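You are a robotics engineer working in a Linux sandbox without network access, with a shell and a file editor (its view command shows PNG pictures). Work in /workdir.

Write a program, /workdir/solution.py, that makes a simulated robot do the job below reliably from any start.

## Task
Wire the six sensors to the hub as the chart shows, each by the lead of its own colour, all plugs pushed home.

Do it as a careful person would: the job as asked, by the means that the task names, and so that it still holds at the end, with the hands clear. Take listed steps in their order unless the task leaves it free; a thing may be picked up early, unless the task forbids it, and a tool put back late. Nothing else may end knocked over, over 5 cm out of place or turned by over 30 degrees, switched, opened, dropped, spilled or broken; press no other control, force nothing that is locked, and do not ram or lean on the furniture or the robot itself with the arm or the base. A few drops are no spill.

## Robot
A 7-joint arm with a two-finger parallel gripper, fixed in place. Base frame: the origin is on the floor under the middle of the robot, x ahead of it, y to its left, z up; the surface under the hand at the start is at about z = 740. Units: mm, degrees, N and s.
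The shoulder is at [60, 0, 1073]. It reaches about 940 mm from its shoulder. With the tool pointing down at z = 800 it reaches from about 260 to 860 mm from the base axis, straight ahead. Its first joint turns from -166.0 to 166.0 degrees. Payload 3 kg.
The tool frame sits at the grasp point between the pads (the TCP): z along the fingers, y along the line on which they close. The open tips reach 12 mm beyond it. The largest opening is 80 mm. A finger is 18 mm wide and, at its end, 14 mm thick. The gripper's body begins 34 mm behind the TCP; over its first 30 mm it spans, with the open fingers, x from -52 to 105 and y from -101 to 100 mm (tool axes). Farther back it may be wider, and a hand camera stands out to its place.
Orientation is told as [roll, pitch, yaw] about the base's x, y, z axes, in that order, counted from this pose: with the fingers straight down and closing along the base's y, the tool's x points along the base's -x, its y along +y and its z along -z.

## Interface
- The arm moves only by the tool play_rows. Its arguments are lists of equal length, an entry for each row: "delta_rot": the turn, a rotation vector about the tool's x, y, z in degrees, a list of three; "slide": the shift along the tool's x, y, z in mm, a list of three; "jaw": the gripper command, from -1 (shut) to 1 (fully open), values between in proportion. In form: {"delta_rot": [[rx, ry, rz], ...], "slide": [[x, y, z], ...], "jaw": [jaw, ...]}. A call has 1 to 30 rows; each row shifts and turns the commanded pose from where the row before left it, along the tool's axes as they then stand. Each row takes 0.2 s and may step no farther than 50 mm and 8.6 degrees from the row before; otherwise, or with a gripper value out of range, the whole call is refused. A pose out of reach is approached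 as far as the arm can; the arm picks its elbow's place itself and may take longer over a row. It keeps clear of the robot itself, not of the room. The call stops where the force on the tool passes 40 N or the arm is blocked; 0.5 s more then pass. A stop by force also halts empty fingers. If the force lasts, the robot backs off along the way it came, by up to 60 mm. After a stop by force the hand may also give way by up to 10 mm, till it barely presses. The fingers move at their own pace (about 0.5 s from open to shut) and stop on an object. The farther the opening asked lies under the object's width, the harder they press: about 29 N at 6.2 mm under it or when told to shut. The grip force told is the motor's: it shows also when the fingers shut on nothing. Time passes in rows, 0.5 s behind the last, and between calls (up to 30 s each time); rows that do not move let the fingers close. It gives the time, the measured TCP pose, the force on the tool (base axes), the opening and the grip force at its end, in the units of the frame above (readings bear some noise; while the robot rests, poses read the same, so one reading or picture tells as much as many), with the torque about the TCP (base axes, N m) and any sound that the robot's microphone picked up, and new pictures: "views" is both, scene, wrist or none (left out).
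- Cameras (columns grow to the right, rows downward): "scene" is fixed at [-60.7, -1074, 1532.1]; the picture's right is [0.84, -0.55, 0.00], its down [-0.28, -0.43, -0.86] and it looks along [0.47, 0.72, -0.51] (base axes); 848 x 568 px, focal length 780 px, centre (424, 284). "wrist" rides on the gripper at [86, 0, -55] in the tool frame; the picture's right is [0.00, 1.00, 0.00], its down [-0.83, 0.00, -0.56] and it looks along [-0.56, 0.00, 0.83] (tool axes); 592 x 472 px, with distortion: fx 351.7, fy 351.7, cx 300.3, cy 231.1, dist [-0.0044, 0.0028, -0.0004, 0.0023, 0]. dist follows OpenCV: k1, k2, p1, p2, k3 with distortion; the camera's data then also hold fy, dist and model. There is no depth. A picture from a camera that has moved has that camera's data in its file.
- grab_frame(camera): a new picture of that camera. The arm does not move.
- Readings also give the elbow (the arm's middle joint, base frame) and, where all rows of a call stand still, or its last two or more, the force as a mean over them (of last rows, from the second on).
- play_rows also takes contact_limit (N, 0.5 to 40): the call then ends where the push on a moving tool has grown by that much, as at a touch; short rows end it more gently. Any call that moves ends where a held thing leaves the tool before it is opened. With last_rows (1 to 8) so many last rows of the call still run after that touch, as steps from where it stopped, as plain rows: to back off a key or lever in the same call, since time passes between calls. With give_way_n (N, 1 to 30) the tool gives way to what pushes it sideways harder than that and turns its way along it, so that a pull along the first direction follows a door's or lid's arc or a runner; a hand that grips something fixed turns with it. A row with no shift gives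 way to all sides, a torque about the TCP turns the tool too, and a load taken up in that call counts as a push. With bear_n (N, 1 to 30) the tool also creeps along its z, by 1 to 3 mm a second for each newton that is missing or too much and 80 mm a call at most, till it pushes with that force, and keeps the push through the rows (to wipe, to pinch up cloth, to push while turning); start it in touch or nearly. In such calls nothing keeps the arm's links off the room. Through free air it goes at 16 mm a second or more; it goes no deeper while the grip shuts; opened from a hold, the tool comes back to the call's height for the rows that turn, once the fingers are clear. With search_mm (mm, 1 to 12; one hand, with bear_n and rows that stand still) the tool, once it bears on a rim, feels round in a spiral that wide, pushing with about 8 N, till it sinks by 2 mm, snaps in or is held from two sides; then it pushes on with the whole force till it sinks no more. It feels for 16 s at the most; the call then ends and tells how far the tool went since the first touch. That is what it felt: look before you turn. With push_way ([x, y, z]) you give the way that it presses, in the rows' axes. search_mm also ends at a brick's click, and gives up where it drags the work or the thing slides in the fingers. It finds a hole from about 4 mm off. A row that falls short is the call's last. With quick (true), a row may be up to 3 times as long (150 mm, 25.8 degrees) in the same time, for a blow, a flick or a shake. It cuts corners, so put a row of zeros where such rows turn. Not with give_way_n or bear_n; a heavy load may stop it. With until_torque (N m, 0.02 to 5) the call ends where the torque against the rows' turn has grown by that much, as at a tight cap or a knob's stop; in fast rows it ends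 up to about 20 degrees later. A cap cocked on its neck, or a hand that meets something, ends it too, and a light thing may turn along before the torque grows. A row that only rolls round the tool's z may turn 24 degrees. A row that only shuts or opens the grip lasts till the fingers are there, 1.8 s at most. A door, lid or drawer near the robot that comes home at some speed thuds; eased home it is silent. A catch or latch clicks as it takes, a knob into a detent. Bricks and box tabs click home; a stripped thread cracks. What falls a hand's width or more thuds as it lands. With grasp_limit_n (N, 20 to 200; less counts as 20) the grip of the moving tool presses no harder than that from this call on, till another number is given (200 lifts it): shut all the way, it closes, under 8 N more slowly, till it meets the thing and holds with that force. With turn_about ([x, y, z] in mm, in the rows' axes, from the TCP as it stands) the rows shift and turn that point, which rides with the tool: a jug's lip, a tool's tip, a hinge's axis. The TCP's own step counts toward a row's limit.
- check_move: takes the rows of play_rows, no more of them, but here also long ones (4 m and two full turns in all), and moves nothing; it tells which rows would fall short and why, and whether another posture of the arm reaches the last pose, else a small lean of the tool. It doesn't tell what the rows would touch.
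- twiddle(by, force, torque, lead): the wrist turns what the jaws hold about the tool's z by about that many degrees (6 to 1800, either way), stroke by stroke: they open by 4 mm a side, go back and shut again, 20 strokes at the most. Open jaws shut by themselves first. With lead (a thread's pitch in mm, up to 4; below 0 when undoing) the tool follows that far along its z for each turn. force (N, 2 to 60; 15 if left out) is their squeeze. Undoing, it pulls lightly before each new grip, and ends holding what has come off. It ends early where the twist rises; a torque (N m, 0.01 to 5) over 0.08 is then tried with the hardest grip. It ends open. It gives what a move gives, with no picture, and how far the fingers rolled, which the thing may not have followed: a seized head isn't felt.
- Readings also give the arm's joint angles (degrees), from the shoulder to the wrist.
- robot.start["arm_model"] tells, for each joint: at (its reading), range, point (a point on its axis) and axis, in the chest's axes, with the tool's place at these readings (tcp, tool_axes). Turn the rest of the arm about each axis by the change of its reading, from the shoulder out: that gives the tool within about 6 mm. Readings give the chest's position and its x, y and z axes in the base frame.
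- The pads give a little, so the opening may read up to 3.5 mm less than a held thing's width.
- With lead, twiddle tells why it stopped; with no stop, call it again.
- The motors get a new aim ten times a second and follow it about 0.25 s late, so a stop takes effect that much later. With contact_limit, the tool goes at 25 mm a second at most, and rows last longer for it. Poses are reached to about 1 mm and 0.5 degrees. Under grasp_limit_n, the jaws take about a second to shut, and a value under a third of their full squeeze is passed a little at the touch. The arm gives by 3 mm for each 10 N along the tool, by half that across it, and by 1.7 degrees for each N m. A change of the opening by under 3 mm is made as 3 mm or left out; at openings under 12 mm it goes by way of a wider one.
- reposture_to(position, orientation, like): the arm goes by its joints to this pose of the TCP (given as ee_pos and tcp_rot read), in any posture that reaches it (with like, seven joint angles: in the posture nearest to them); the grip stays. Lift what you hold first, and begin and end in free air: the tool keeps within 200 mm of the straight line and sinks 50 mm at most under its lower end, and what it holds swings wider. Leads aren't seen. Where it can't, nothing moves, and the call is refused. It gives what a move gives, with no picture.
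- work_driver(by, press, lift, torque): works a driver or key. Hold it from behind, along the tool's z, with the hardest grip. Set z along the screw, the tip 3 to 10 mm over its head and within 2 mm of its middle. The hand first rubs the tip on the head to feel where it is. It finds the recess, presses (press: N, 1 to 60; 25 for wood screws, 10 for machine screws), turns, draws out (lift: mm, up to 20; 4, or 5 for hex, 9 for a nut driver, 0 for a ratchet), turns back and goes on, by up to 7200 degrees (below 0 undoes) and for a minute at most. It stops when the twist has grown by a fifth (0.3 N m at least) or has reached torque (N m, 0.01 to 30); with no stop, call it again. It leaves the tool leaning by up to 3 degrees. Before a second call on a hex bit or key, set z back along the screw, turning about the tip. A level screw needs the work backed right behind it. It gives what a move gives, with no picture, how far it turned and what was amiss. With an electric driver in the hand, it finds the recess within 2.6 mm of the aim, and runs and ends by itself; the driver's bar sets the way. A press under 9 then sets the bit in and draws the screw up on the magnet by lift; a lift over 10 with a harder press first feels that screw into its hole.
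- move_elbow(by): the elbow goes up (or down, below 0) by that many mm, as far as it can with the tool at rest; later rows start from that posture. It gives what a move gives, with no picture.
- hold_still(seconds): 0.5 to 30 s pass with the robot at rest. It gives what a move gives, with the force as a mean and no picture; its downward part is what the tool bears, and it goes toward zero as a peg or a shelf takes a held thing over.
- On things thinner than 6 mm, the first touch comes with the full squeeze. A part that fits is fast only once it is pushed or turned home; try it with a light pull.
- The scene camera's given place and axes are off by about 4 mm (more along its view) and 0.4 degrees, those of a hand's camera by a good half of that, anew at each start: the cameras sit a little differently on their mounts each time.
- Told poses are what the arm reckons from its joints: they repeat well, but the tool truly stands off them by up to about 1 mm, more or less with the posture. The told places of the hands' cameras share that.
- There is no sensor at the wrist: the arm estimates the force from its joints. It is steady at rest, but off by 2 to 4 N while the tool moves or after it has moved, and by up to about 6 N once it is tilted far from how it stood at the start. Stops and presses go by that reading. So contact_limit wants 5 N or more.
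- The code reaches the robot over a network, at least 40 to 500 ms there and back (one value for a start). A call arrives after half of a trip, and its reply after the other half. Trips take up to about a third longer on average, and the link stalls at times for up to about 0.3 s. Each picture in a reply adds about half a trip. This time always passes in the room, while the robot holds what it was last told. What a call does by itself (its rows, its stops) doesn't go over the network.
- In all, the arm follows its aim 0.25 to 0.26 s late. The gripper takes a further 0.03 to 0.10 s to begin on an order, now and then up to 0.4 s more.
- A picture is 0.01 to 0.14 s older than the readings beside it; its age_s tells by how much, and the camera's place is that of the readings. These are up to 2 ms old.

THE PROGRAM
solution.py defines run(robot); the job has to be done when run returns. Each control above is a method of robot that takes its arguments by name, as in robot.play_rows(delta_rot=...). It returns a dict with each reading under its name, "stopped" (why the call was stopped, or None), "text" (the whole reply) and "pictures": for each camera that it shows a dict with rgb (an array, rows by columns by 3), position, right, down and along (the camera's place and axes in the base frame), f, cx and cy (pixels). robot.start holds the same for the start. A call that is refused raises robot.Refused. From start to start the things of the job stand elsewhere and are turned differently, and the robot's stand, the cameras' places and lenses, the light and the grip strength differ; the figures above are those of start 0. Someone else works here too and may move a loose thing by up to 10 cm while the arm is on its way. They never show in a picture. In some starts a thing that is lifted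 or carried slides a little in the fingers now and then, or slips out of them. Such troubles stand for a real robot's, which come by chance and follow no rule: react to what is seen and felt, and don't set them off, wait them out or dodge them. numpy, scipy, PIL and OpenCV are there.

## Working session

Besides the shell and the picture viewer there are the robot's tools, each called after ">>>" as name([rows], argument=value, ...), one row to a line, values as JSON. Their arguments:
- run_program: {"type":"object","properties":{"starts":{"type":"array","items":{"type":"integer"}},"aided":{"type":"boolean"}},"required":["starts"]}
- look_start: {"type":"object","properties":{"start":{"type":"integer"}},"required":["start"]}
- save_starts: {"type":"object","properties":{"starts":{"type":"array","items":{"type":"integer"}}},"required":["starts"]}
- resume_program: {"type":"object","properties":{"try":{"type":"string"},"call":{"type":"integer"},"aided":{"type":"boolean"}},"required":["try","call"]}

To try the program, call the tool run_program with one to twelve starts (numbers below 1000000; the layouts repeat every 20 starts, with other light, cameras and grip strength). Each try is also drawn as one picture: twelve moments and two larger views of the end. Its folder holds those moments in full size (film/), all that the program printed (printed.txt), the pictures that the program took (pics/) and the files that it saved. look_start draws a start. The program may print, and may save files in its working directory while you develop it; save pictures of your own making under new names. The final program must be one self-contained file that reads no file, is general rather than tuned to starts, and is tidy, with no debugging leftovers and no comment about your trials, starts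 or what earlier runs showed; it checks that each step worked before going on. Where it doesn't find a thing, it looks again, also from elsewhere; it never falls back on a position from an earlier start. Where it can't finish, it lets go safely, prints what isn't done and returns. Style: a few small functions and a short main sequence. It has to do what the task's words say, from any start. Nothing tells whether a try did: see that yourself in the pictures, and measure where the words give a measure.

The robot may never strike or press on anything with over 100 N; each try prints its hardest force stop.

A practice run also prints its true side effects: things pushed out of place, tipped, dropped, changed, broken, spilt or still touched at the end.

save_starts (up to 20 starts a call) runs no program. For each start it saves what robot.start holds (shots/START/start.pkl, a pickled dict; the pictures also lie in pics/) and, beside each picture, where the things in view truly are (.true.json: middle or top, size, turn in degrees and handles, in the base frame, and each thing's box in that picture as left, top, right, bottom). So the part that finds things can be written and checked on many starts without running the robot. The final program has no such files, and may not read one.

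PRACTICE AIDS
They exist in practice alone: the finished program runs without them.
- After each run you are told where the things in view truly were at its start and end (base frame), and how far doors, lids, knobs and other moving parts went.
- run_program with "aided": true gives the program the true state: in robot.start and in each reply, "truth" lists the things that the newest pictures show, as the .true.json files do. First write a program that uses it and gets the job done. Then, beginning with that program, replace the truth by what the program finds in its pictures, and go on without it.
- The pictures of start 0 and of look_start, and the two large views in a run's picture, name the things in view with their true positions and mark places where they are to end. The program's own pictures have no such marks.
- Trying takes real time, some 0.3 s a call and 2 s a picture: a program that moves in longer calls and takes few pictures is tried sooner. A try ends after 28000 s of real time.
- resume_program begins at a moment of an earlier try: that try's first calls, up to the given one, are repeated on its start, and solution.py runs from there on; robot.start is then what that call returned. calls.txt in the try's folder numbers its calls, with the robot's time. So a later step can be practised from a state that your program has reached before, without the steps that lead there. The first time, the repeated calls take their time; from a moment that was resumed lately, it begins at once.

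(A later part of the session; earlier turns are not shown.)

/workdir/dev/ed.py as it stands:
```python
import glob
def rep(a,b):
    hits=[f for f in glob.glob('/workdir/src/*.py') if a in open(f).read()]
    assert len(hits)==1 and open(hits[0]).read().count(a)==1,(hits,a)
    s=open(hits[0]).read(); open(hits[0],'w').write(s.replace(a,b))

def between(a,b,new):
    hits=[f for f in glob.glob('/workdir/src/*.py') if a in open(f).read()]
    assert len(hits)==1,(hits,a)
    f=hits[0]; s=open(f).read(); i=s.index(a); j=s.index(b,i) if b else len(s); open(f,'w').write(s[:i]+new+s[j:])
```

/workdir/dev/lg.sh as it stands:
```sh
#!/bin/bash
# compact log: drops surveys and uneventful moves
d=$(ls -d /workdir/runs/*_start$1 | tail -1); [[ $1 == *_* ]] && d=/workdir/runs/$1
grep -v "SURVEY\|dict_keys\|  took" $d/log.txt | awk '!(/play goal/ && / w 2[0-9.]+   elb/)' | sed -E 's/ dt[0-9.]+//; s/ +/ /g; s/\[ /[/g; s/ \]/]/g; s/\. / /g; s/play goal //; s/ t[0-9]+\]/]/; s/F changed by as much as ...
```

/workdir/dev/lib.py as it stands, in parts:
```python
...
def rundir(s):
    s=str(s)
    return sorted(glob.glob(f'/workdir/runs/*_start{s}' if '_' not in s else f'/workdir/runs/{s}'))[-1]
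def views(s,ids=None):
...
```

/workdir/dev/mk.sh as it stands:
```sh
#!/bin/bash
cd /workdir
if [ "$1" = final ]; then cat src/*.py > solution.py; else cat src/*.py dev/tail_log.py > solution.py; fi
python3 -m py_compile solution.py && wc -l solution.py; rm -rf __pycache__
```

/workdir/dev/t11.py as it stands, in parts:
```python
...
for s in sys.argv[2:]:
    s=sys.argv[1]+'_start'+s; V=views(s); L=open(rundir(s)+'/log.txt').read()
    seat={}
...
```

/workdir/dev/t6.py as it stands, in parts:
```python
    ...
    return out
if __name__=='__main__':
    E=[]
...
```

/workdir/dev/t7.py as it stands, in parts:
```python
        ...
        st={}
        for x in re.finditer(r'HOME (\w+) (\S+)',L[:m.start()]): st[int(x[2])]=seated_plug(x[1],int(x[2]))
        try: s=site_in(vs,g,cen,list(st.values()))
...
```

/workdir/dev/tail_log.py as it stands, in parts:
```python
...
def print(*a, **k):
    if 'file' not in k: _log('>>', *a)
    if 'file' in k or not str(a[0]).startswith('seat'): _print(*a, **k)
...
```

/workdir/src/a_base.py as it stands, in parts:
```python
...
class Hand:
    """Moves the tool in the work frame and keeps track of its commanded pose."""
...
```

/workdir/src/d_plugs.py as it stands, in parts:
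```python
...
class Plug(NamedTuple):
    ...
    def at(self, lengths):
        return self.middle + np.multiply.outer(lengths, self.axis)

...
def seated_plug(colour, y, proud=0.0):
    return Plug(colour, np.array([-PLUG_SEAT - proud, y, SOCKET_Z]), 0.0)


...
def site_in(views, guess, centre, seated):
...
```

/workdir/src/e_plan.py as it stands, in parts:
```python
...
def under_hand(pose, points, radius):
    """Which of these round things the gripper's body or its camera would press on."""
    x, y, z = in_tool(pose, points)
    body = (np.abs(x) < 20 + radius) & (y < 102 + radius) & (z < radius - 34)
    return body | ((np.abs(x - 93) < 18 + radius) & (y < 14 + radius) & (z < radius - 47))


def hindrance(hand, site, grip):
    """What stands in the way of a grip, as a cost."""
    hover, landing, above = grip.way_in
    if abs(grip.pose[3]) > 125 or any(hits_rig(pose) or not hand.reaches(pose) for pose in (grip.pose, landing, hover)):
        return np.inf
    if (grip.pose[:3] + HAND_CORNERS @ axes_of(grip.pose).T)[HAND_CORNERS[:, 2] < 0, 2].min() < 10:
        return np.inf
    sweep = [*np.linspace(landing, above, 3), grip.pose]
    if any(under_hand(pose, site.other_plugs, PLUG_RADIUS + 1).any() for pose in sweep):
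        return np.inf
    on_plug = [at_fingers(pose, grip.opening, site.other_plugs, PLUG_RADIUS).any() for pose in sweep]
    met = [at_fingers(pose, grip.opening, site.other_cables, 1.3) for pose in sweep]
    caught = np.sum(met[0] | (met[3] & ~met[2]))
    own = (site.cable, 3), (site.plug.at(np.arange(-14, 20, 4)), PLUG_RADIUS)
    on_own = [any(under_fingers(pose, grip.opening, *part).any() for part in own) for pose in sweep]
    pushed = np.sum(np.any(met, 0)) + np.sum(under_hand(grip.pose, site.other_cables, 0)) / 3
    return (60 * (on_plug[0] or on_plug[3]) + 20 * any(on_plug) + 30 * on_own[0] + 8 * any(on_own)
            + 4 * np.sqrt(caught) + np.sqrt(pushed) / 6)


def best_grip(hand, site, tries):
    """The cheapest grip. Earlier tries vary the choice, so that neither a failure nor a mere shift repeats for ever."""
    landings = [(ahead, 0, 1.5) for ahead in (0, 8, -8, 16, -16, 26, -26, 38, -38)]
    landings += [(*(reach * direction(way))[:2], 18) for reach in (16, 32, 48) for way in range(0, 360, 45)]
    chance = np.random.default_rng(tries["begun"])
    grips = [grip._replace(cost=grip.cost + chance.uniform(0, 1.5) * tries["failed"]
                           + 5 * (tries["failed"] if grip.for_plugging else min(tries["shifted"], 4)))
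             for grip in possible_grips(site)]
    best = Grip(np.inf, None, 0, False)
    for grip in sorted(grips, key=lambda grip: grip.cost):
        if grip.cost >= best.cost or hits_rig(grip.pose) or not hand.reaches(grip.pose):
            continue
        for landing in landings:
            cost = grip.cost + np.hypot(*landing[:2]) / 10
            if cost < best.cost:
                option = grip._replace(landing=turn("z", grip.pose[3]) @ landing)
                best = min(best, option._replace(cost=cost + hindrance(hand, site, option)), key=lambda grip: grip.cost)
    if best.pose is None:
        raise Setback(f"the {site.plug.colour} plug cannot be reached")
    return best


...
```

```bash
cd /workdir && cat > dev/t13.py <<'E'
# replans logged sites:  t13.py RUN_startS [min logged cost]
from lib import *
import re
def sites(r):
    L=open(rundir(r)+'/log.txt').read()
    for m in re.finditer(r'JOB dt\S+ (\w+)\[(.*?)\] h(\S+).*\n(?:.*play.*\n)*.*site v(\d+).*\n.*grip dt\S+ cost(\S+) (.*)',L):
        g=Plug(m[1],np.array(m[2].split(),float),float(m[3])); st={}
        for x in re.finditer(r'HOME (\w+) (\S+)',L[:m.start()]): st[int(x[2])]=seated_plug(x[1],int(x[2]))
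        yield g,int(m[4]),float(m[5]),re.sub(' +',' ',m[6]),list(st.values())
def fake(v):
    h=Hand.__new__(Hand); h.origin,h.frame,h.pose=v.origin,v.frame,v.pose; return h
if __name__=='__main__':
  r=sys.argv[1]
  for g,i,cost,rest,st in sites(r):
    if cost<float(sys.argv[2]): continue
    vs=list(views(r,range(i,i+3)).values()); t=time.time()
    s=site_in(vs,g,np.minimum(g.at(-30),[-60,np.inf,0]),st); t1=time.time(); b=best_grip(fake(vs[0]),s,Counter())
    print(i,g.colour,cost,rest,'|',round(b.cost,1),re.sub(' +',' ',f'{b.pose} {b.opening:.0f} {b.for_plugging} {b.landing}'),len(s.cable),len(s.other_cables),f'{t1-t:.1f} {time.time()-t1:.1f}')
E
python3 dev/t13.py 009_start2 4 & python3 dev/t13.py 009_start18 17 > /tmp/b; wait; cat /tmp/b
```

```text
13 red 4.0 [-39.8 6.6 15.6 10.5 23. 0. ] 28 True [15.7 2.9 18. ] | 4.2 [-39.8 6.6 15.6 10.5 23. 0. ] 28 True [15.7 2.9 18. ] 31 3304 3.3 0.2
61 white 20.1 [-74.9 -93.3 13.9 26.4 6. 0. ] 26 False [ 7.1 -14.3 18. ] | 20.2 [-74.9 -93.3 13.9 26.4 6. 0. ] 26 False [ 7.1 -14.3 18. ] 29 5275 1.8 1.3
68 blue 7.2 [-143.2 218.3 15.5 39.5 22.5 0. ] 31 True [-29.3 -24.2 1.5] | 10.2 [-146.3 219.7 15.2 49.4 17.5 0. ] 35 True [-24.7 -28.9 1.5] 31 5364 3.6 5.7
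92 red 7.1 [-49.4 79.4 15.1 -4.1 17.3 0. ] 28 True [ 3.4 47.9 18. ] | 7.1 [-48.9 79.4 15.1 -3.7 16.6 0. ] 28 True [ 3.1 47.9 18. ] 30 6685 4.9 3.6
99 orange 14.6 [ -60.4 -164.5 13.9 -10.4 6. 0. ] 16 False [0. 0. 1.5] | 14.8 [ -60.4 -164.5 13.9 -10.4 6. 0. ] 16 False [0. 0. 1.5] 33 3318 3.6 0.1
114 red 13.6 [-52.6 76.8 15.1 -2.7 16.8 0. ] 28 True [ 2.3 47.9 18. ] | 7.7 [-52.6 76.8 15.1 -2.7 16.8 0. ] 28 True [ 2.3 47.9 18. ] 9 7700 5.6 3.4
121 red 17.8 [-49.6 77. 15.2 -3.1 18.3 0. ] 28 True [ 2.6 47.9 18. ] | 7.2 [-49.6 77. 15.2 -3.1 18.4 0. ] 28 True [ 2.6 47.9 18. ] 12 7561 2.7 4.7
128 red 18.4 [-164.4 62.6 13.9 15.5 6. 0. ] 16 False [0. 0. 1.5] | 20.3 [-154.5 66.1 13.9 19.1 6. 0. ] 16 False [-14.4 7. 18. ] 30 7796 4.5 6.2
135 red 19.0 [-196.9 131.3 13.9 -3.1 6. 0. ] 16 False [0. 0. 1.5] | 18.0 [-186.6 130.7 13.9 -9.8 6. 0. ] 16 False [0. 0. 1.5] 34 7176 2.8 13.6
142 red 24.0 [-172.3 67.7 13.9 -11.7 6. 0. ] 16 False [0. 0. 1.5] | 19.6 [-143.2 60.6 13.9 -9. 6. 0. ] 16 False [-12.9 -9.4 18. ] 34 8198 4.2 8.8
149 yellow 5.7 [ -68.8 -386.6 15.6 -7.1 23.8 0. ] 35 True [0. 0. 1.5] | 5.7 [ -68.9 -386.6 15.6 -7.2 23.8 0. ] 35 True [0. 0. 1.5] 29 3276 1.5 0.0
165 yellow 10.0 [ -85.6 -334. 15.2 -35. 18.1 0. ] 35 True [ 5.6 -31.5 18. ] | 10.0 [ -85.6 -334. 15.2 -34.9 18. 0. ] 35 True [ 5.6 -31.5 18. ] 29 3536 1.5 0.7
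173 red 21.6 [-185.2 94.6 13.9 2.4 6. 0. ] 16 False [0. 0. 1.5] | 15.8 [-175.2 93.9 13.9 -8.7 6. 0. ] 16 False [0. 0. 1.5] 34 7162 3.7 8.1
180 red 20.6 [-156.5 59.1 15.6 -7.2 23.5 0. ] 28 True [-25.8 3.3 1.5] | 4.8 [-158.6 59.4 15.2 -7.2 18.5 0. ] 28 True [-25.8 3.3 1.5] 27 6631 5.8 2.6
77 orange 18.3 [-133.7 -195.3 14.1 -32.5 6. 0. ] 26 False [ 8.6 13.5 18. ] | 18.3 [-133.7 -195.3 14. -32.9 6. 0. ] 26 False [ 8.7 13.4 18. ] 15 4977 5.2 13.0
130 yellow 31.2 [-156.3 -139.8 15.4 10.1 20. 0. ] 16 False [7.9 1.4 1.5] | 22.5 [-245.2 -144.5 15.4 2.2 6. 0. ] 16 False [-0.6 16. 18. ] 34 6629 3.5 16.5
137 yellow 26.4 [-205. -140.5 14.3 34.7 6. 0. ] 26 False [-31.2 -21.6 1.5] | 17.2 [-179.1 -147.2 30.6 16.5 6. 0. ] 16 False [0. 0. 1.5] 25 7866 3.2 21.0
144 yellow 24.4 [-222.6 -190.7 15.4 35.6 20. 0. ] 16 False [-13. -9.3 1.5] | 25.5 [-145.6 -140. 13.9 8.7 6. 0. ] 16 False [0. 0. 1.5] 32 7180 3.2 27.7
151 yellow 20.5 [-220.7 -186.4 13.9 30. 6. 0. ] 16 False [0. 0. 1.5] | 21.8 [-153.9 -141.2 14.6 12. -8. 0. ] 16 False [7.8 1.7 1.5] 28 6673 4.5 19.7
158 yellow 20.9 [-188.8 -134.7 13.9 14.4 6. 0. ] 16 False [ -8.1 -13.8 18. ] | 19.8 [-188.8 -134.7 13.9 14.4 6. 0. ] 16 False [ -8.1 -13.8 18. ] 28 8032 2.0 9.5
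165 yellow 17.4 [-124.9 -86.2 15.2 -0.1 18.5 0. ] 25 True [0. 0. 1.5] | 7.1 [-124.8 -86.2 15.2 -0.2 18.5 0. ] 25 True [0. 0. 1.5] 28 6806 3.0 4.1
173 orange 17.2 [-203.4 -163.1 13.9 -56.5 6. 0. ] 16 False [0. 0. 1.5] | 17.2 [-203.3 -163.1 13.9 -56.5 6. 0. ] 16 False [0. 0. 1.5] 30 5181 3.1 12.8
205 yellow 23.2 [-116.5 -254. 56.1 65.9 6. 0. ] 16 False [0. 0. 1.5] | 18.7 [-120.6 -263.1 55.1 65.2 6. 0. ] 16 False [0. 0. 1.5] 31 5042 2.4 1.3
212 yellow 24.3 [-212.6 18.7 13.9 58.3 6. 0. ] 16 False [0. 0. 1.5] | 14.2 [-212.6 18.7 13.9 58.3 6. 0. ] 16 False [0. 0. 1.5] 33 5323 2.2 5.3
238 orange 19.2 [ -74.2 -384.1 15.4 -31.2 20. 0. ] 25 False [0. 0. 1.5] | 0.0 [ -74.1 -384.2 15.3 -31.1 19.1 0. ] 28 True [0. 0. 1.5] 20 1865 0.9 0.0
245 orange 21.3 [-103.8 -364.3 15.2 -15.4 18.2 0. ] 31 True [0. 0. 1.5] | 0.0 [-103.7 -364. 15.2 -25.5 18.3 0. ] 28 True [0. 0. 1.5] 20 2360 1.0 0.0
254 orange 24.3 [ -93.2 -323.8 13.9 -1.6 6. 0. ] 25 False [0. 0. 1.5] | 0.0 [ -81.8 -324.1 15.3 -1.6 19.1 0. ] 28 True [0. 0. 1.5] 20 1947 1.0 0.0
261 orange 26.6 [-101.3 -323.1 15.2 -5.8 18.3 0. ] 28 True [0. 0. 1.5] | 0.0 [-104.3 -322.8 15.2 -5.8 18.4 0. ] 28 True [0. 0. 1.5] 20 1992 0.9 0.0
```

```bash
cd /workdir/dev && cat > e1.py <<'E'
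from ed import *
rep('''    pushed = np.sum(np.any(met, 0)) + np.sum(under_hand(grip.pose, site.other_cables, 0)) / 3
''','''    stiffness = np.where((site.other_cables[:, 0] > -72) & (site.other_cables[:, 2] > 28), 200, 1)
    pushed = np.any(met, 0) @ stiffness + np.sum(under_hand(grip.pose, site.other_cables, 0)) / 3
''')
rep('''    """What stands in the way of a grip, as a cost."""''','''    """What stands in the way of a grip, as a cost. Cables may be nudged aside, but hardly where they leave a socket."""''')
rep('''        for landing in landings:
            cost''','''        near = site._replace(other_cables=site.other_cables[np.abs(site.other_cables - grip.pose[:3]).max(1) < 100])
        for landing in landings:
            cost''')
rep("hindrance(hand, site, option))","hindrance(hand, near, option))")
E
python3 e1.py; rm e1.py; cd ..; dev/mk.sh; python3 dev/t13.py 009_start2 7 | cut -d'|' -f2
```

```text
1236 solution.py
 20.2 [-74.9 -93.3 13.9 26.4 6. 0. ] 26 False [ 7.1 -14.3 18. ] 29 5275 1.1 1.1
 10.2 [-146.3 219.7 15.2 49.4 17.5 0. ] 35 True [-24.7 -28.9 1.5] 31 5364 2.0 4.1
 18.3 [-164. 64.5 13.9 19.8 6. 0. ] 16 False [0. 0. 1.5] 30 6685 2.3 4.1
 14.8 [ -60.4 -164.5 13.9 -10.4 6. 0. ] 16 False [0. 0. 1.5] 33 3318 2.2 0.0
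 27.4 [-99.3 72.9 32.6 19.2 6. 0. ] 16 False [-35.9 -12.5 1.5] 9 7700 2.9 4.3
 35.5 [-49.6 77. 15.2 -3.1 18.4 0. ] 28 True [ 2.6 47.9 18. ] 12 7561 1.6 5.1
 20.3 [-154.5 66.1 13.9 19.1 6. 0. ] 16 False [-14.4 7. 18. ] 30 7796 3.1 4.8
 18.0 [-186.6 130.7 13.9 -9.8 6. 0. ] 16 False [0. 0. 1.5] 34 7176 2.5 11.6
 19.6 [-143.2 60.6 13.9 -9. 6. 0. ] 16 False [-12.9 -9.4 18. ] 34 8198 2.8 6.9
 10.8 [ -87. -337.7 15.6 -34.9 23. 0. ] 35 True [-18.3 -26.2 18. ] 29 3536 1.4 0.7
 15.8 [-175.2 93.9 13.9 -8.7 6. 0. ] 16 False [0. 0. 1.5] 34 7162 2.6 7.8
 4.8 [-158.6 59.4 15.2 -7.2 18.5 0. ] 28 True [-25.8 3.3 1.5] 27 6631 2.8 1.3
```

>>> run_program(starts=[4,7,9,12,14,19,16,18,22,30,33,37], aided=true)

```text
start 4: the program ran to its end; ended at 1324 s after 514 calls; force stops 13, the hardest at 58 N; side effects: none; picture: runs/013_start4/film.png
truly, at the start (base frame, mm): blue lead middle [309.0, 348.0, 743.0]; blue plug middle [399.0, 439.0, 747.0], turned -59.0 degrees; blue plug middle [432.0, 384.0, 747.0], turned -59.0 degrees; green lead middle [230.0, 476.0, 743.0]; green plug middle [339.0, 543.0, 747.0], turned -73.0 degrees; green plug middle [358.0, 482.0, 747.0], turned -73.0 degrees; red lead middle [482.0, 219.0, 743.0]; red plug middle [513.0, 343.0, 747.0], turned -28.0 degrees; red plug middle [569.0, 313.0, 747.0], turned -28.0 degrees; yellow lead middle [614.0, -99.0, 742.0]; yellow plug middle [685.0, 8.0, 748.0], turned -48.0 degrees; yellow plug middle [727.0, -40.0, 747.0], turned -48.0 degrees; white lead middle [577.0, 81.0, 743.0]; white plug middle [590.0, 209.0, 747.0], turned -20.0 degrees; white plug middle [650.0, 187.0, 747.0], turned -20.0 degrees; orange lead middle [703.0, 24.0, 743.0]
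truly, at the end (base frame, mm): blue lead middle [413.0, 378.0, 763.0]; blue plug middle [385.0, 547.0, 782.0], turned -45.0 degrees; blue plug middle [581.0, 351.0, 782.0], turned -46.0 degrees; green lead middle [489.0, 344.0, 774.0]; green plug middle [441.0, 490.0, 782.0], turned -44.0 degrees; green plug middle [635.0, 297.0, 782.0], turned -46.0 degrees; red lead middle [455.0, 309.0, 758.0]; red plug middle [498.0, 434.0, 782.0], turned -45.0 degrees; red plug middle [554.0, 377.0, 782.0], turned -45.0 degrees; yellow lead middle [637.0, 123.0, 762.0]; yellow plug middle [689.0, 243.0, 782.0], turned -45.0 degrees; yellow plug middle [745.0, 186.0, 782.0], turned -45.0 degrees; white lead middle [633.0, 162.0, 760.0]; white plug middle [608.0, 324.0, 782.0], turned -45.0 degrees; white plug middle [802.0, 130.0, 782.0], turned -45.0 degrees; orange lead middle [772.0, 120.0, 764.0]
Trying again: the white plug sits askew in the fingers.
Trying again: no loose plug is in sight.
Trying again: no loose plug is in sight.
Trying again: no loose plug is in sight.
Trying again: no loose plug is in sight.
Trying again: no loose plug is in sight.
Trying again: no loose plug is in sight.
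Trying again: no loose plug is in sight.
Trying again: no loose plug is in sight.
Trying again: the orange plug is not where it was seen.
Trying again: no loose plug is in sight.
Trying again: no loose plug is in sight.
Trying again: no loose plug is in sight.
Trying again: no loose plug is in sight.
Trying again: no loose plug is in sight.
Trying again: no loose plug is in sight.
Trying again: no loose plug is in sight.
Trying again: no loose plug is in sight.
Trying again: no loose plug is in sight.
The wiring is not finished: no loose plug is in sight.
The orange lead is not plugged into the hub.

start 7: the program ran to its end; ended at 671 s after 262 calls; force stops 0; side effects: none; picture: runs/013_start7/film.png
truly, at the start (base frame, mm): blue lead middle [352.0, 253.0, 743.0]; blue plug middle [412.0, 366.0, 747.0], turned -42.0 degrees; blue plug middle [460.0, 322.0, 747.0], turned -42.0 degrees; green lead middle [328.0, 411.0, 743.0]; green plug middle [367.0, 534.0, 747.0], turned -32.0 degrees; green plug middle [421.0, 500.0, 747.0], turned -32.0 degrees; red lead middle [468.0, 215.0, 743.0]; red plug middle [523.0, 331.0, 747.0], turned -40.0 degrees; red plug middle [572.0, 290.0, 747.0], turned -40.0 degrees; yellow lead middle [774.0, -101.0, 743.0]; yellow plug middle [795.0, 25.0, 747.0], turned -24.0 degrees; yellow plug middle [854.0, -1.0, 747.0], turned -24.0 degrees; white lead middle [568.0, 125.0, 743.0]; white plug middle [640.0, 231.0, 747.0], turned -49.0 degrees; white plug middle [682.0, 183.0, 747.0], turned -49.0 degrees; orange lead middle [558.0, 15.0, 743.0]
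truly, at the end (base frame, mm): blue lead middle [446.0, 342.0, 788.0]; blue plug middle [420.0, 512.0, 782.0], turned -45.0 degrees; blue plug middle [616.0, 315.0, 782.0], turned -45.0 degrees; green lead middle [525.0, 308.0, 779.0]; green plug middle [476.0, 455.0, 782.0], turned 135.0 degrees; red lead middle [464.0, 316.0, 773.0]; red plug middle [533.0, 399.0, 782.0], turned -45.0 degrees; red plug middle [590.0, 342.0, 782.0], turned -45.0 degrees; orange plug middle [893.0, 38.0, 782.0], turned -45.0 degrees
All six sensors are wired.

start 9: the program ran to its end; ended at 1727 s after 563 calls; force stops 8, the hardest at 48 N; side effects: none; picture: runs/013_start9/film.png
truly, at the start (base frame, mm): blue lead middle [301.0, 323.0, 744.0]; blue plug middle [328.0, 448.0, 747.0], turned -27.0 degrees; blue plug middle [385.0, 418.0, 747.0], turned -28.0 degrees; green lead middle [230.0, 507.0, 743.0]; green plug middle [285.0, 623.0, 747.0], turned -40.0 degrees; green plug middle [334.0, 582.0, 747.0], turned -40.0 degrees; red lead middle [381.0, 314.0, 744.0]; red plug middle [453.0, 410.0, 747.0], turned -55.0 degrees; red plug middle [503.0, 369.0, 747.0], turned -52.0 degrees; yellow lead middle [620.0, 38.0, 743.0]; yellow plug middle [691.0, 144.0, 747.0], turned -48.0 degrees; yellow plug middle [734.0, 98.0, 747.0], turned -48.0 degrees; white lead middle [468.0, 218.0, 743.0]; white plug middle [544.0, 322.0, 747.0], turned -51.0 degrees; white plug middle [584.0, 272.0, 747.0], turned -51.0 degrees; orange lead middle [525.0, 21.0, 744.0]
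truly, at the end (base frame, mm): blue lead middle [341.0, 448.0, 764.0]; blue plug middle [314.0, 618.0, 782.0], turned -44.0 degrees; blue plug middle [510.0, 421.0, 782.0], turned -45.0 degrees; green lead middle [414.0, 432.0, 772.0]; green plug middle [371.0, 561.0, 782.0], turned 137.0 degrees; green plug middle [563.0, 367.0, 782.0], turned -46.0 degrees; red lead middle [374.0, 421.0, 758.0]; red plug middle [427.0, 505.0, 782.0], turned -45.0 degrees; red plug middle [483.0, 448.0, 782.0], turned -45.0 degrees; yellow lead middle [569.0, 192.0, 761.0]; yellow plug middle [618.0, 314.0, 781.0], turned -45.0 degrees; yellow plug middle [674.0, 257.0, 782.0], turned -44.0 degrees; white lead middle [562.0, 228.0, 759.0]; white plug middle [537.0, 394.0, 782.0], turned -44.0 degrees; white plug middle [730.0, 201.0, 782.0], turned -47.0 degrees; orange lead middle [626.0, 181.0, 773.0]
Trying again: the white plug sits askew in the fingers.
Trying again: the orange plug sits askew in the fingers.
Trying again: the red plug sits askew in the fingers.
Trying again: the fingers met something beside the blue plug.
Trying again: the green plug was not caught squarely.
All six sensors are wired.

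start 12: the program ran to its end; ended at 908 s after 288 calls; force stops 2, the hardest at 43 N; side effects: none; picture: runs/013_start12/film.png
truly, at the start (base frame, mm): blue lead middle [304.0, 321.0, 743.0]; blue plug middle [395.0, 411.0, 747.0], turned -60.0 degrees; blue plug middle [428.0, 356.0, 747.0], turned -60.0 degrees; green lead middle [274.0, 431.0, 743.0]; green plug middle [332.0, 545.0, 747.0], turned -41.0 degrees; green plug middle [380.0, 503.0, 747.0], turned -41.0 degrees; red lead middle [474.0, 252.0, 743.0]; red plug middle [563.0, 344.0, 747.0], turned -58.0 degrees; red plug middle [596.0, 290.0, 747.0], turned -58.0 degrees; yellow lead middle [670.0, -96.0, 743.0]; yellow plug middle [740.0, 11.0, 747.0], turned -48.0 degrees; yellow plug middle [783.0, -36.0, 747.0], turned -48.0 degrees; white lead middle [521.0, 91.0, 743.0]; white plug middle [579.0, 205.0, 747.0], turned -41.0 degrees; white plug middle [627.0, 162.0, 747.0], turned -41.0 degrees; orange lead middle [623.0, 69.0, 743.0]
truly, at the end (base frame, mm): blue lead middle [415.0, 376.0, 762.0]; blue plug middle [384.0, 547.0, 782.0], turned -45.0 degrees; blue plug middle [581.0, 351.0, 782.0], turned -46.0 degrees; green lead middle [488.0, 342.0, 774.0]; green plug middle [442.0, 489.0, 782.0], turned -42.0 degrees; green plug middle [635.0, 297.0, 782.0], turned -45.0 degrees; red lead middle [443.0, 318.0, 760.0]; red plug middle [498.0, 434.0, 782.0], turned -45.0 degrees; red plug middle [554.0, 377.0, 782.0], turned -45.0 degrees; yellow lead middle [617.0, 167.0, 770.0]; yellow plug middle [689.0, 243.0, 782.0], turned -43.0 degrees; yellow plug middle [745.0, 187.0, 782.0], turned -46.0 degrees; white lead middle [634.0, 156.0, 761.0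]; white plug middle [608.0, 324.0, 782.0], turned -45.0 degrees; white plug middle [802.0, 130.0, 782.0], turned -45.0 degrees; orange lead middle [690.0, 101.0, 762.0]
Trying again: the yellow plug sits askew in the fingers.
All six sensors are wired.

start 14: the program ran to its end; ended at 961 s after 346 calls; force stops 0; side effects: none; picture: runs/013_start14/film.png
truly, at the start (base frame, mm): blue lead middle [443.0, 361.0, 743.0]; blue plug middle [476.0, 484.0, 747.0], turned -29.0 degrees; blue plug middle [532.0, 453.0, 747.0], turned -29.0 degrees; green lead middle [277.0, 291.0, 741.0]; green plug middle [327.0, 409.0, 747.0], turned -38.0 degrees; green plug middle [378.0, 370.0, 747.0], turned -38.0 degrees; red lead middle [520.0, 213.0, 743.0]; red plug middle [553.0, 336.0, 747.0], turned -30.0 degrees; red plug middle [609.0, 305.0, 747.0], turned -30.0 degrees; yellow lead middle [803.0, -53.0, 743.0]; yellow plug middle [825.0, 73.0, 747.0], turned -24.0 degrees; yellow plug middle [883.0, 47.0, 747.0], turned -24.0 degrees; white lead middle [574.0, 131.0, 743.0]; white plug middle [644.0, 239.0, 747.0], turned -48.0 degrees; white plug middle [687.0, 191.0, 747.0], turned -48.0 degrees; orange lead middle [710.0, 94.0, 743.0]
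truly, at the end (base frame, mm): blue lead middle [449.0, 412.0, 762.0]; blue plug middle [420.0, 582.0, 782.0], turned -44.0 degrees; blue plug middle [616.0, 386.0, 782.0], turned -45.0 degrees; green lead middle [501.0, 358.0, 766.0]; green plug middle [476.0, 526.0, 782.0], turned -45.0 degrees; green plug middle [670.0, 332.0, 782.0], turned -46.0 degrees; red lead middle [478.0, 356.0, 759.0]; red plug middle [533.0, 469.0, 782.0], turned -45.0 degrees; red plug middle [590.0, 413.0, 782.0], turned -45.0 degrees; yellow lead middle [660.0, 171.0, 763.0]; yellow plug middle [724.0, 278.0, 782.0], turned -45.0 degrees; yellow plug middle [780.0, 222.0, 783.0], turned -47.0 degrees; white lead middle [667.0, 195.0, 761.0]; white plug middle [643.0, 359.0, 782.0], turned -45.0 degrees; white plug middle [837.0, 165.0, 782.0], turned -45.0 degrees; orange lead middle [725.0, 136.0, 761.0]
All six sensors are wired.

start 19: the program ran to its end; ended at 868 s after 316 calls; force stops 2, the hardest at 45 N; side effects: none; picture: runs/013_start19/film.png
truly, at the start (base frame, mm): blue lead middle [356.0, 323.0, 743.0]; blue plug middle [402.0, 442.0, 747.0], turned -36.0 degrees; blue plug middle [454.0, 405.0, 747.0], turned -36.0 degrees; green lead middle [244.0, 472.0, 743.0]; green plug middle [307.0, 584.0, 747.0], turned -44.0 degrees; green plug middle [353.0, 540.0, 747.0], turned -44.0 degrees; red lead middle [429.0, 259.0, 743.0]; red plug middle [504.0, 363.0, 747.0], turned -50.0 degrees; red plug middle [544.0, 314.0, 747.0], turned -50.0 degrees; yellow lead middle [691.0, -72.0, 743.0]; yellow plug middle [751.0, 41.0, 747.0], turned -42.0 degrees; yellow plug middle [799.0, -2.0, 747.0], turned -42.0 degrees; white lead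 middle [526.0, 201.0, 743.0]; white plug middle [620.0, 289.0, 747.0], turned -61.0 degrees; white plug middle [651.0, 233.0, 747.0], turned -61.0 degrees; orange lead middle [512.0, 32.0, 743.0]
truly, at the end (base frame, mm): blue lead middle [377.0, 413.0, 761.0]; blue plug middle [349.0, 582.0, 782.0], turned -45.0 degrees; blue plug middle [546.0, 386.0, 781.0], turned -45.0 degrees; green lead middle [448.0, 373.0, 774.0]; green plug middle [406.0, 525.0, 782.0], turned -43.0 degrees; green plug middle [599.0, 332.0, 782.0], turned -46.0 degrees; red lead middle [395.0, 371.0, 760.0]; red plug middle [462.0, 469.0, 782.0], turned -45.0 degrees; red plug middle [519.0, 413.0, 782.0], turned -45.0 degrees; yellow lead middle [609.0, 161.0, 772.0]; yellow plug middle [653.0, 278.0, 782.0], turned -45.0 degrees; yellow plug middle [709.0, 222.0, 782.0], turned -46.0 degrees; white lead middle [597.0, 191.0, 759.0]; white plug middle [573.0, 359.0, 782.0], turned -45.0 degrees; white plug middle [766.0, 165.0, 782.0], turned -46.0 degrees; orange lead middle [656.0, 137.0, 763.0]
Trying again: the orange plug was not caught squarely.
All six sensors are wired.

start 16: the program ran to its end; ended at 1134 s after 413 calls; force stops 2, the hardest at 49 N; side effects: none; picture: runs/013_start16/film.png
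truly, at the start (base frame, mm): blue lead middle [414.0, 364.0, 743.0]; blue plug middle [512.0, 446.0, 747.0], turned -64.0 degrees; blue plug middle [540.0, 388.0, 747.0], turned -64.0 degrees; green lead middle [332.0, 413.0, 745.0]; green plug middle [373.0, 521.0, 748.0], turned 167.0 degrees; green plug middle [428.0, 495.0, 747.0], turned 128.0 degrees; red lead middle [516.0, 293.0, 743.0]; red plug middle [609.0, 381.0, 747.0], turned -61.0 degrees; red plug middle [640.0, 325.0, 747.0], turned -61.0 degrees; yellow lead middle [657.0, -76.0, 742.0]; yellow plug middle [702.0, 43.0, 747.0], turned -35.0 degrees; yellow plug middle [755.0, 6.0, 747.0], turned -35.0 degrees; white lead middle [590.0, 138.0, 743.0]; white plug middle [679.0, 231.0, 747.0], turned -58.0 degrees; white plug middle [713.0, 177.0, 747.0], turned -58.0 degrees; orange lead middle [724.0, 86.0, 743.0]
truly, at the end (base frame, mm): blue lead middle [485.0, 377.0, 767.0]; blue plug middle [455.0, 547.0, 782.0], turned -45.0 degrees; blue plug middle [652.0, 351.0, 782.0], turned -45.0 degrees; green lead middle [560.0, 340.0, 784.0]; green plug middle [705.0, 297.0, 782.0], turned 136.0 degrees; green plug middle [512.0, 490.0, 782.0], turned 138.0 degrees; red lead middle [522.0, 312.0, 762.0]; red plug middle [625.0, 377.0, 782.0], turned 135.0 degrees; red plug middle [568.0, 434.0, 781.0], turned 135.0 degrees; yellow lead middle [694.0, 138.0, 762.0]; yellow plug middle [759.0, 243.0, 782.0], turned -45.0 degrees; yellow plug middle [816.0, 186.0, 782.0], turned -45.0 degrees; white lead middle [704.0, 156.0, 762.0]; white plug middle [679.0, 324.0, 782.0], turned -45.0 degrees; white plug middle [872.0, 130.0, 782.0], turned -46.0 degrees; orange lead middle [760.0, 101.0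, 759.0]
Trying again: the red plug was not caught squarely.
Trying again: the green plug sits askew in the fingers.
All six sensors are wired.

start 18: the program ran to its end; ended at 3539 s after 1315 calls; force stops 39, the hardest at 61 N; side effects: none; picture: runs/013_start18/film.png
truly, at the start (base frame, mm): blue lead middle [272.0, 334.0, 743.0]; blue plug middle [349.0, 436.0, 747.0], turned -51.0 degrees; blue plug middle [389.0, 386.0, 747.0], turned -51.0 degrees; green lead middle [144.0, 399.0, 743.0]; green plug middle [240.0, 483.0, 747.0], turned -63.0 degrees; green plug middle [269.0, 426.0, 747.0], turned -63.0 degrees; red lead middle [380.0, 248.0, 743.0]; red plug middle [430.0, 366.0, 747.0], turned -37.0 degrees; red plug middle [481.0, 328.0, 747.0], turned -37.0 degrees; yellow lead middle [601.0, -6.0, 743.0]; yellow plug middle [717.0, 47.0, 747.0], turned -80.0 degrees; yellow plug middle [728.0, -16.0, 747.0], turned -80.0 degrees; white lead middle [580.0, 140.0, 744.0]; white plug middle [587.0, 268.0, 747.0], turned -17.0 degrees; white plug middle [649.0, 249.0, 747.0], turned -19.0 degrees; orange lead middle [540.0, 108.0, 745.0]
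truly, at the end (base frame, mm): blue lead middle [374.0, 413.0, 786.0]; blue plug middle [349.0, 582.0, 782.0], turned -44.0 degrees; blue plug middle [545.0, 386.0, 782.0], turned -47.0 degrees; green lead middle [430.0, 358.0, 778.0]; green plug middle [406.0, 526.0, 782.0], turned -44.0 degrees; green plug middle [599.0, 332.0, 781.0], turned -44.0 degrees; red lead middle [391.0, 388.0, 772.0]; red plug middle [462.0, 469.0, 782.0], turned -45.0 degrees; red plug middle [519.0, 413.0, 782.0], turned -45.0 degrees; yellow lead middle [579.0, 200.0, 760.0]; yellow plug middle [653.0, 279.0, 781.0], turned -49.0 degrees; yellow plug middle [709.0, 222.0, 782.0], turned -47.0 degrees; white lead middle [593.0, 284.0, 769.0]; white plug middle [648.0, 285.0, 755.0], turned 164.0 degrees; white plug middle [573.0, 359.0, 782.0], turned 135.0 degrees; orange lead middle [654.0, 166.0, 759.0]
Trying again: the yellow plug sits askew in the fingers.
Trying again: the orange plug was not caught squarely.
Trying again: the white plug cannot be reached.
Trying again: the white plug cannot be reached.
Trying again: the white plug cannot be reached.
Trying again: the white plug cannot be reached.
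Trying again: the white plug cannot be reached.
Trying again: the white plug cannot be reached.
Trying again: the white plug cannot be reached.
Trying again: the yellow plug is not where it was seen.
Trying again: the yellow plug is not where it was seen.
Trying again: the yellow plug is not where it was seen.
Trying again: the white plug cannot be reached.
Trying again: the white plug cannot be reached.
Trying again: the white plug cannot be reached.
Trying again: the white plug cannot be reached.
Trying again: the white plug cannot be reached.
Trying again: the orange plug was not caught squarely.
Trying again: the fingers met something beside the white plug.
Trying again: the white plug cannot be reached.
Trying again: the white plug cannot be reached.
Trying again: the white plug cannot be reached.
Trying again: the white plug was not caught squarely.
Trying again: the white plug is not where it was seen.
Trying again: the white plug is not where it was seen.
Trying again: the white plug is not where it was seen.
Trying again: the white plug was not caught squarely.
Trying again: no loose plug is in sight.
Trying again: no loose plug is in sight.
Trying again: no loose plug is in sight.
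Trying again: no loose plug is in sight.
Trying again: the white plug is not where it was seen.
Trying again: the white plug cannot be reached.
Trying again: the white plug cannot be reached.
Trying again: no loose plug is in sight.
Trying again: the white plug is not where it was seen.
Trying again: the white plug is not where it was seen.
Trying again: no loose plug is in sight.
Trying again: no loose plug is in sight.
Trying again: no loose plug is in sight.
Trying again: no loose plug is in sight.
The wiring is not finished: the white plug was not caught squarely.
The white lead is not plugged into its sensor.

start 22: the program ran to its end; ended at 659 s after 250 calls; force stops 0; side effects: none; picture: runs/013_start22/film.png
truly, at the start (base frame, mm): blue lead middle [315.0, 393.0, 743.0]; blue plug middle [403.0, 486.0, 747.0], turned -58.0 degrees; blue plug middle [437.0, 432.0, 747.0], turned -58.0 degrees; green lead middle [346.0, 511.0, 743.0]; green plug middle [442.0, 595.0, 747.0], turned -63.0 degrees; green plug middle [471.0, 538.0, 747.0], turned -63.0 degrees; red lead middle [543.0, 325.0, 743.0]; red plug middle [586.0, 446.0, 747.0], turned -34.0 degrees; red plug middle [639.0, 410.0, 747.0], turned -34.0 degrees; yellow lead middle [804.0, 23.0, 743.0]; yellow plug middle [844.0, 145.0, 747.0], turned -32.0 degrees; yellow plug middle [898.0, 110.0, 747.0], turned -32.0 degrees; white lead middle [620.0, 212.0, 744.0]; white plug middle [667.0, 332.0, 747.0], turned -35.0 degrees; white plug middle [718.0, 294.0, 747.0], turned -38.0 degrees; orange lead middle [664.0, 165.0, 744.0]
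truly, at the end (base frame, mm): blue lead middle [455.0, 477.0, 769.0]; blue plug middle [420.0, 653.0, 782.0], turned -44.0 degrees; blue plug middle [616.0, 457.0, 782.0], turned -45.0 degrees; green lead middle [497.0, 440.0, 768.0]; green plug middle [476.0, 597.0, 782.0], turned -45.0 degrees; green plug middle [670.0, 403.0, 782.0], turned -46.0 degrees; red lead middle [487.0, 416.0, 759.0]; red plug middle [533.0, 540.0, 781.0], turned -45.0 degrees; red plug middle [590.0, 483.0, 782.0], turned -45.0 degrees; yellow lead middle [661.0, 254.0, 771.0]; yellow plug middle [724.0, 349.0, 783.0], turned -36.0 degrees; yellow plug middle [780.0, 293.0, 782.0], turned -45.0 degrees; white lead middle [681.0, 271.0, 760.0]; white plug middle [643.0, 429.0, 781.0], turned -44.0 degrees; white plug middle [837.0, 236.0, 782.0], turned -46.0 degrees; orange lead middle [736.0, 220.0, 766.0]
All six sensors are wired.

start 30: the program ran to its end; ended at 905 s after 335 calls; force stops 0; side effects: none; picture: runs/013_start30/film.png
truly, at the start (base frame, mm): blue lead middle [344.0, 289.0, 743.0]; blue plug middle [414.0, 396.0, 747.0], turned -48.0 degrees; blue plug middle [457.0, 348.0, 747.0], turned -48.0 degrees; green lead middle [271.0, 481.0, 743.0]; green plug middle [382.0, 544.0, 747.0], turned -75.0 degrees; green plug middle [399.0, 483.0, 747.0], turned -75.0 degrees; red lead middle [439.0, 164.0, 744.0]; red plug middle [488.0, 283.0, 747.0], turned -38.0 degrees; red plug middle [540.0, 242.0, 747.0], turned -39.0 degrees; yellow lead middle [752.0, -78.0, 743.0]; yellow plug middle [788.0, 45.0, 747.0], turned -31.0 degrees; yellow plug middle [843.0, 12.0, 747.0], turned -31.0 degrees; white lead middle [522.0, 206.0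, 743.0]; white plug middle [612.0, 302.0, 747.0], turned -58.0 degrees; white plug middle [641.0, 244.0, 747.0], turned -54.0 degrees; orange lead middle [606.0, 26.0, 743.0]
truly, at the end (base frame, mm): blue lead middle [417.0, 375.0, 765.0]; blue plug middle [385.0, 547.0, 782.0], turned -44.0 degrees; blue plug middle [581.0, 351.0, 782.0], turned -45.0 degrees; green lead middle [456.0, 356.0, 770.0]; green plug middle [635.0, 297.0, 782.0], turned 135.0 degrees; green plug middle [441.0, 490.0, 781.0], turned 135.0 degrees; red lead middle [435.0, 326.0, 761.0]; red plug middle [497.0, 434.0, 782.0], turned -46.0 degrees; red plug middle [554.0, 377.0, 782.0], turned -45.0 degrees; yellow lead middle [631.0, 130.0, 766.0]; yellow plug middle [689.0, 243.0, 782.0], turned -45.0 degrees; yellow plug middle [745.0, 186.0, 781.0], turned -45.0 degrees; white lead middle [633.0, 156.0, 762.0]; white plug middle [608.0, 324.0, 782.0], turned -45.0 degrees; white plug middle [802.0, 130.0, 782.0], turned -45.0 degrees; orange lead middle [690.0, 101.0, 762.0]
All six sensors are wired.

start 33: the program ran to its end; ended at 2307 s after 799 calls; force stops 25, the hardest at 57 N; side effects: none; picture: runs/013_start33/film.png
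truly, at the start (base frame, mm): blue lead middle [343.0, 435.0, 743.0]; blue plug middle [448.0, 508.0, 747.0], turned -70.0 degrees; blue plug middle [470.0, 447.0, 747.0], turned -70.0 degrees; green lead middle [209.0, 523.0, 743.0]; green plug middle [310.0, 603.0, 747.0], turned -66.0 degrees; green plug middle [336.0, 544.0, 747.0], turned -66.0 degrees; red lead middle [563.0, 284.0, 744.0]; red plug middle [549.0, 409.0, 747.0], turned -5.0 degrees; red plug middle [612.0, 404.0, 747.0], turned -10.0 degrees; yellow lead middle [708.0, 11.0, 743.0]; yellow plug middle [744.0, 133.0, 747.0], turned -31.0 degrees; yellow plug middle [799.0, 101.0, 747.0], turned -31.0 degrees; white lead middle [560.0, 225.0, 743.0]; white plug middle [637.0, 336.0, 748.0], turned -49.0 degrees; white plug middle [663.0, 285.0, 747.0], turned -43.0 degrees; orange lead middle [663.0, 187.0, 743.0]
truly, at the end (base frame, mm): blue lead middle [466.0, 479.0, 761.0]; blue plug middle [420.0, 653.0, 782.0], turned -44.0 degrees; blue plug middle [616.0, 457.0, 781.0], turned -45.0 degrees; green lead middle [498.0, 441.0, 763.0]; green plug middle [476.0, 597.0, 782.0], turned -45.0 degrees; green plug middle [670.0, 403.0, 782.0], turned -45.0 degrees; red lead middle [548.0, 410.0, 758.0]; red plug middle [533.0, 540.0, 782.0], turned -45.0 degrees; red plug middle [592.0, 472.0, 748.0], turned -29.0 degrees; yellow lead middle [661.0, 263.0, 763.0]; yellow plug middle [724.0, 349.0, 782.0], turned -45.0 degrees; yellow plug middle [780.0, 293.0, 781.0], turned -46.0 degrees; white lead middle [664.0, 268.0, 758.0]; white plug middle [643.0, 430.0, 781.0], turned -45.0 degrees; white plug middle [837.0, 236.0, 781.0], turned -46.0 degrees; orange lead middle [725.0, 207.0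, 764.0]
Trying again: the red plug cannot be reached.
Trying again: the red plug cannot be reached.
Trying again: the red plug cannot be reached.
Trying again: the fingers met something beside the orange plug.
Trying again: the fingers met something beside the orange plug.
Trying again: the white plug sits askew in the fingers.
Trying again: the red plug cannot be reached.
Trying again: the red plug was not caught squarely.
Trying again: the red plug cannot be reached.
Trying again: the red plug cannot be reached.
Trying again: the red plug cannot be reached.
Trying again: the red plug cannot be reached.
Trying again: the red plug cannot be reached.
Trying again: the red plug cannot be reached.
Trying again: the red plug cannot be reached.
Trying again: the red plug cannot be reached.
Trying again: the red plug cannot be reached.
Trying again: the red plug cannot be reached.
Trying again: the red plug cannot be reached.
Trying again: the red plug cannot be reached.
Trying again: the red plug cannot be reached.
Trying again: the red plug cannot be reached.
Trying again: the red plug cannot be reached.
Trying again: the red plug cannot be reached.
Trying again: the red plug cannot be reached.
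Trying again: the red plug cannot be reached.
Trying again: the red plug cannot be reached.
Trying again: the red plug cannot be reached.
The wiring is not finished: the red plug cannot be reached.
The red lead is not plugged into the hub.

start 37: the program ran to its end; ended at 787 s after 296 calls; force stops 3, the hardest at 40 N; side effects: none; picture: runs/013_start37/film.png
truly, at the start (base frame, mm): blue lead middle [397.0, 326.0, 743.0]; blue plug middle [439.0, 447.0, 747.0], turned -34.0 degrees; blue plug middle [492.0, 411.0, 747.0], turned -34.0 degrees; green lead middle [174.0, 393.0, 743.0]; green plug middle [295.0, 436.0, 747.0], turned -85.0 degrees; green plug middle [301.0, 372.0, 747.0], turned -85.0 degrees; red lead middle [458.0, 144.0, 748.0]; red plug middle [503.0, 267.0, 748.0], turned -27.0 degrees; red plug middle [543.0, 232.0, 749.0], turned -34.0 degrees; yellow lead middle [588.0, -90.0, 741.0]; yellow plug middle [629.0, 31.0, 747.0], turned -34.0 degrees; yellow plug middle [682.0, -4.0, 747.0], turned -34.0 degrees; white lead middle [518.0, 220.0, 744.0]; white plug middle [588.0, 330.0, 747.0], turned -46.0 degrees; white plug middle [628.0, 281.0, 747.0], turned -50.0 degrees; orange lead middle [534.0, 151.0, 744.0]
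truly, at the end (base frame, mm): blue lead middle [412.0, 379.0, 762.0]; blue plug middle [384.0, 547.0, 782.0], turned -45.0 degrees; blue plug middle [581.0, 351.0, 782.0], turned -45.0 degrees; green lead middle [464.0, 322.0, 770.0]; green plug middle [441.0, 490.0, 782.0], turned -45.0 degrees; green plug middle [635.0, 297.0, 782.0], turned -45.0 degrees; red lead middle [436.0, 324.0, 765.0]; red plug middle [554.0, 377.0, 782.0], turned 135.0 degrees; red plug middle [498.0, 434.0, 782.0], turned 135.0 degrees; yellow lead middle [637.0, 123.0, 765.0]; yellow plug middle [688.0, 243.0, 782.0], turned -45.0 degrees; yellow plug middle [745.0, 186.0, 782.0], turned -44.0 degrees; white lead middle [668.0, 149.0, 770.0]; white plug middle [608.0, 323.0, 782.0], turned -44.0 degrees; white plug middle [802.0, 130.0, 781.0], turned -44.0 degrees; orange lead middle [705.0, 123.0, 768.0]
All six sensors are wired.
```

```bash
cd /workdir; for s in 4 9 12 19 16 37 18 33; do echo == $s; dev/lg.sh $s 175 | grep "passed its" | sed -E 's/F passed its limit at 40 N \(the read//; s/ elb [0-9]+//' | head -6; done; grep -c SEARCH runs/013*/log.txt | tr '\n' ' '; grep -c UNTWIST runs/013*/log.txt | cut -d: -f2| tr '\n' ' ';  grep -c pop runs/013*/log.txt | cut -d: -f2| tr '\n' ' '
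```

```text
== 4
[234] [16 315 120 0 0 0.] off [-0 -116.1 1.7 -0.4 -0.1 -1.5] F [0.2 -1.2 0.2] w 72.0 row 4: F passed its limit at 58 N (the readi 
[238] [16 315 120 0 0 0.] off [-6 -1.3 3.9 -0.2 -0.6 -0.3] F [-2.6 -2.2 1.1] w 79.6 row 11:  
[311] [16 315 120 0 0 0.] off [-3.3 -2.2 2.8 -0.3 -0.8 -0.7] F [-1.1 0.1 1.6] w 80.0 row 9: i 
[313] [16 155 120 0 0 0.] off [-4.3 149.5 3.1 -0.2 -0.5 -0.5] F [-1.5 -0.4 -0.3] w 80.0 row 2: i 
[343] [16 315 120 0 0 0.] off [-8.5 -3.2 3.7 -0.2 -0.8 -0.3] F [-0.4 -0.9 1.2] w 80.0 row 5: i 
[345] [16 155 120 0 0 0.] off [-3.9 66.7 0.9 0.2 -0.4 0.2] F [-1.7 4.4 -1.9] w 80.0 row 4: i 
== 9
[66] [16 315 120 0 0 0.] off [0.3 -116 1.9 -0.6 -0.7 -0.8] F [-1.2 -7.6 1.7] w 71.8 row 3: F passed its limit at 43 N (the readi 
[70] [16 315 120 0 0 0.] off [-7.8 -2.7 1.9 -0.3 -1 -0.5] F [-0.1 -0.1 0.5] w 79.6 row 11:  
[185] [-14.9 -55.4 42.5 -0 18.8 0.] off [-10.3 -0.3 -1.4 -1.3 -0.7 0.9] F [-5.2 1 0.8] w 14.0 row 11: F passed its limit at 44 N (the read 
[198] [16 315 120 0 0 0.] off [0.5 -116.2 1.9 -0.3 -0.3 -0.9] F [-1.7 -5.7 0.2] w 72.2 row 3: F passed its limit at 44 N (the readi 
[202] [16 315 120 0 0 0.] off [-7.7 -3.6 4.9 -0.2 -0.4 -0.3] F [0.1 -0.1 -0.5] w 80.0 row 11:  
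[296] [16 155 120 0 0 0.] off [-7.7 134.7 -0 -0.3 -0.5 0.4] F [-0.6 -1 -2.] w 72.5 row 3: F passed its limit at 44 N (the readi 
== 12
[238] [16 315 120 0 0 0.] off [-0.7 -116.8 1.6 -1.5 -0.4 -1.3] F [1.3 -6.2 -0.5] w 73.3 row 4: F passed its limit at 43 N (the readi 
[242] [16 315 120 0 0 0.] off [-4.6 -1.4 3.4 -0.4 -0.5 -0.3] F [0.3 0.1 -0.4] w 79.6 row 11:  
== 19
[268] [16 315 120 0 0 0.] off [-1.8 -116.1 1.9 -0.8 -0.1 -1.3] F [-1 -4.4 -0.1] w 72.2 row 4: F passed its limit at 45 N (the readi 
[272] [16 315 120 0 0 0.] off [-8.9 -3.8 1.4 -0.6 -1.1 -0.5] F [0.2 1.6 -1.2] w 79.8 row 11:  
== 16
[72] [16 155 120 0 0 0.] off [-7.6 148.2 -0.5 -1.1 -1.2 0.1] F [-2.5 2.1 0.1] w 74.6 row 2: F passed its limit at 41 N (the readi 
[286] [16 155 120 0 0 0.] off [-7 141.9 0.3 -1.6 -1.8 0.3] F [1.3 -5 1.4] w 75.2 row 3: F passed its limit at 49 N (the readi 
== 37
[17] [-98.3 215.6 14.3 11.2 6 -0.] off [-0.1 0.1 1.1 -0.2 -0.1 -0.3] F [-0.7 -0.8 0.5] w 10.5 row 1: i 
[187] [-144.7 39.8 15.2 -40.9 17.5 0.] off [-0 0.5 1.1 0 0.2 0.] F [0.6 -1.3 1.] w 27.7 row 18:  [71.1, 39.6, -27.6, 130.8, 83.2, 
[244] [-245.6 -277.4 14.1 12.1 6 0.] off [-0.2 0.1 0.6 0.1 -0 -0.] F [-0.5 1.3 4.1] w 4.9 row 1: i 
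== 18
[61] [-14.5 19.8 48.8 -0 18.8 0.] off [-7.6 -0.1 0.2 -0.2 -1.2 1.5] F [-4.2 1.9 2.1] w 13.9 row 11: F passed its limit at 43 N (the read snap 
[238] [16 315 120 0 0 0.] off [-0.5 -116.1 1.3 -1.3 -0.3 -2.] F [-1.1 -1.1 0.9] w 71.6 row 4: F passed its limit at 61 N (the readi 
[242] [16 315 120 0 0 0.] off [-6.5 -0.8 3.1 -0.1 -1 -0.3] F [-0.3 1.7 0.3] w 80.0 row 11:  
[471] [16 315 120 0 0 0.] off [-0.8 -114.8 1.8 -1 -0.1 -1.7] F [-2 -5.3 1.9] w 71.2 row 4: F passed its limit at 44 N (the readi 
[475] [16 315 120 0 0 0.] off [-7.5 -2.3 2.7 -0.4 -1 -0.8] F [-0.1 0.4 1.8] w 79.6 row 11:  
[515] [16 315 120 0 0 0.] off [-0.5 -115.4 -0.2 -0.6 -0.1 -1.4] F [-1.2 -3.9 1.8] w 71.0 row 4: F passed its limit at 44 N (the readi 
== 33
[97] [16 315 120 0 0 0.] off [-3.6 -25.5 0.3 -3.1 -1 -2.6] F [-2.6 -3.9 1.9] w 80.0 row 9: F passed its limit at 50 N (the readi 
[99] [16 155 120 0 0 0.] off [-0.1 65.9 -2.6 0.8 -0.3 1.4] F [1.9 4.2 2.8] w 80.0 row 5: F passed its limit at 44 N (the readi 
[203] [16 315 120 0 0 0.] off [-0.3 -115.6 1 -0.3 -0.3 -1.2] F [-1.3 -4.8 5.1] w 69.9 row 4: F passed its limit at 44 N (the readi 
[207] [16 315 120 0 0 0.] off [-8.4 -4.1 4.1 -0.2 -0.6 -0.3] F [1.8 -0.8 3.8] w 80.0 row 11:  
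[347] [16 315 120 0 0 0.] off [-0.3 -116.3 1.4 -0.3 -0.5 -1.4] F [-2.3 -5.7 4.3] w 71.5 row 4: F passed its limit at 45 N (the readi 
[351] [16 315 120 0 0 0.] off [-8 -2.7 4 -0.2 -0.6 -0.4] F [0.8 -2.8 5.4] w 79.8 row 11:  
runs/013_start12/log.txt:0 runs/013_start14/log.txt:2 runs/013_start16/log.txt:3 runs/013_start18/log.txt:6 runs/013_start19/log.txt:2 runs/013_start22/log.txt:2 runs/013_start30/log.txt:3 runs/013_start33/log.txt:2 runs/013_start37/log.txt:3 runs/013_start4/log.txt:4 runs/013_start7/log.txt:1 runs/013_start9/log.txt:6 1 0 2 19 1 0 0 11 0 7 0 5 0 0 0 5 0 0 0 1 0 1 0 1 
```

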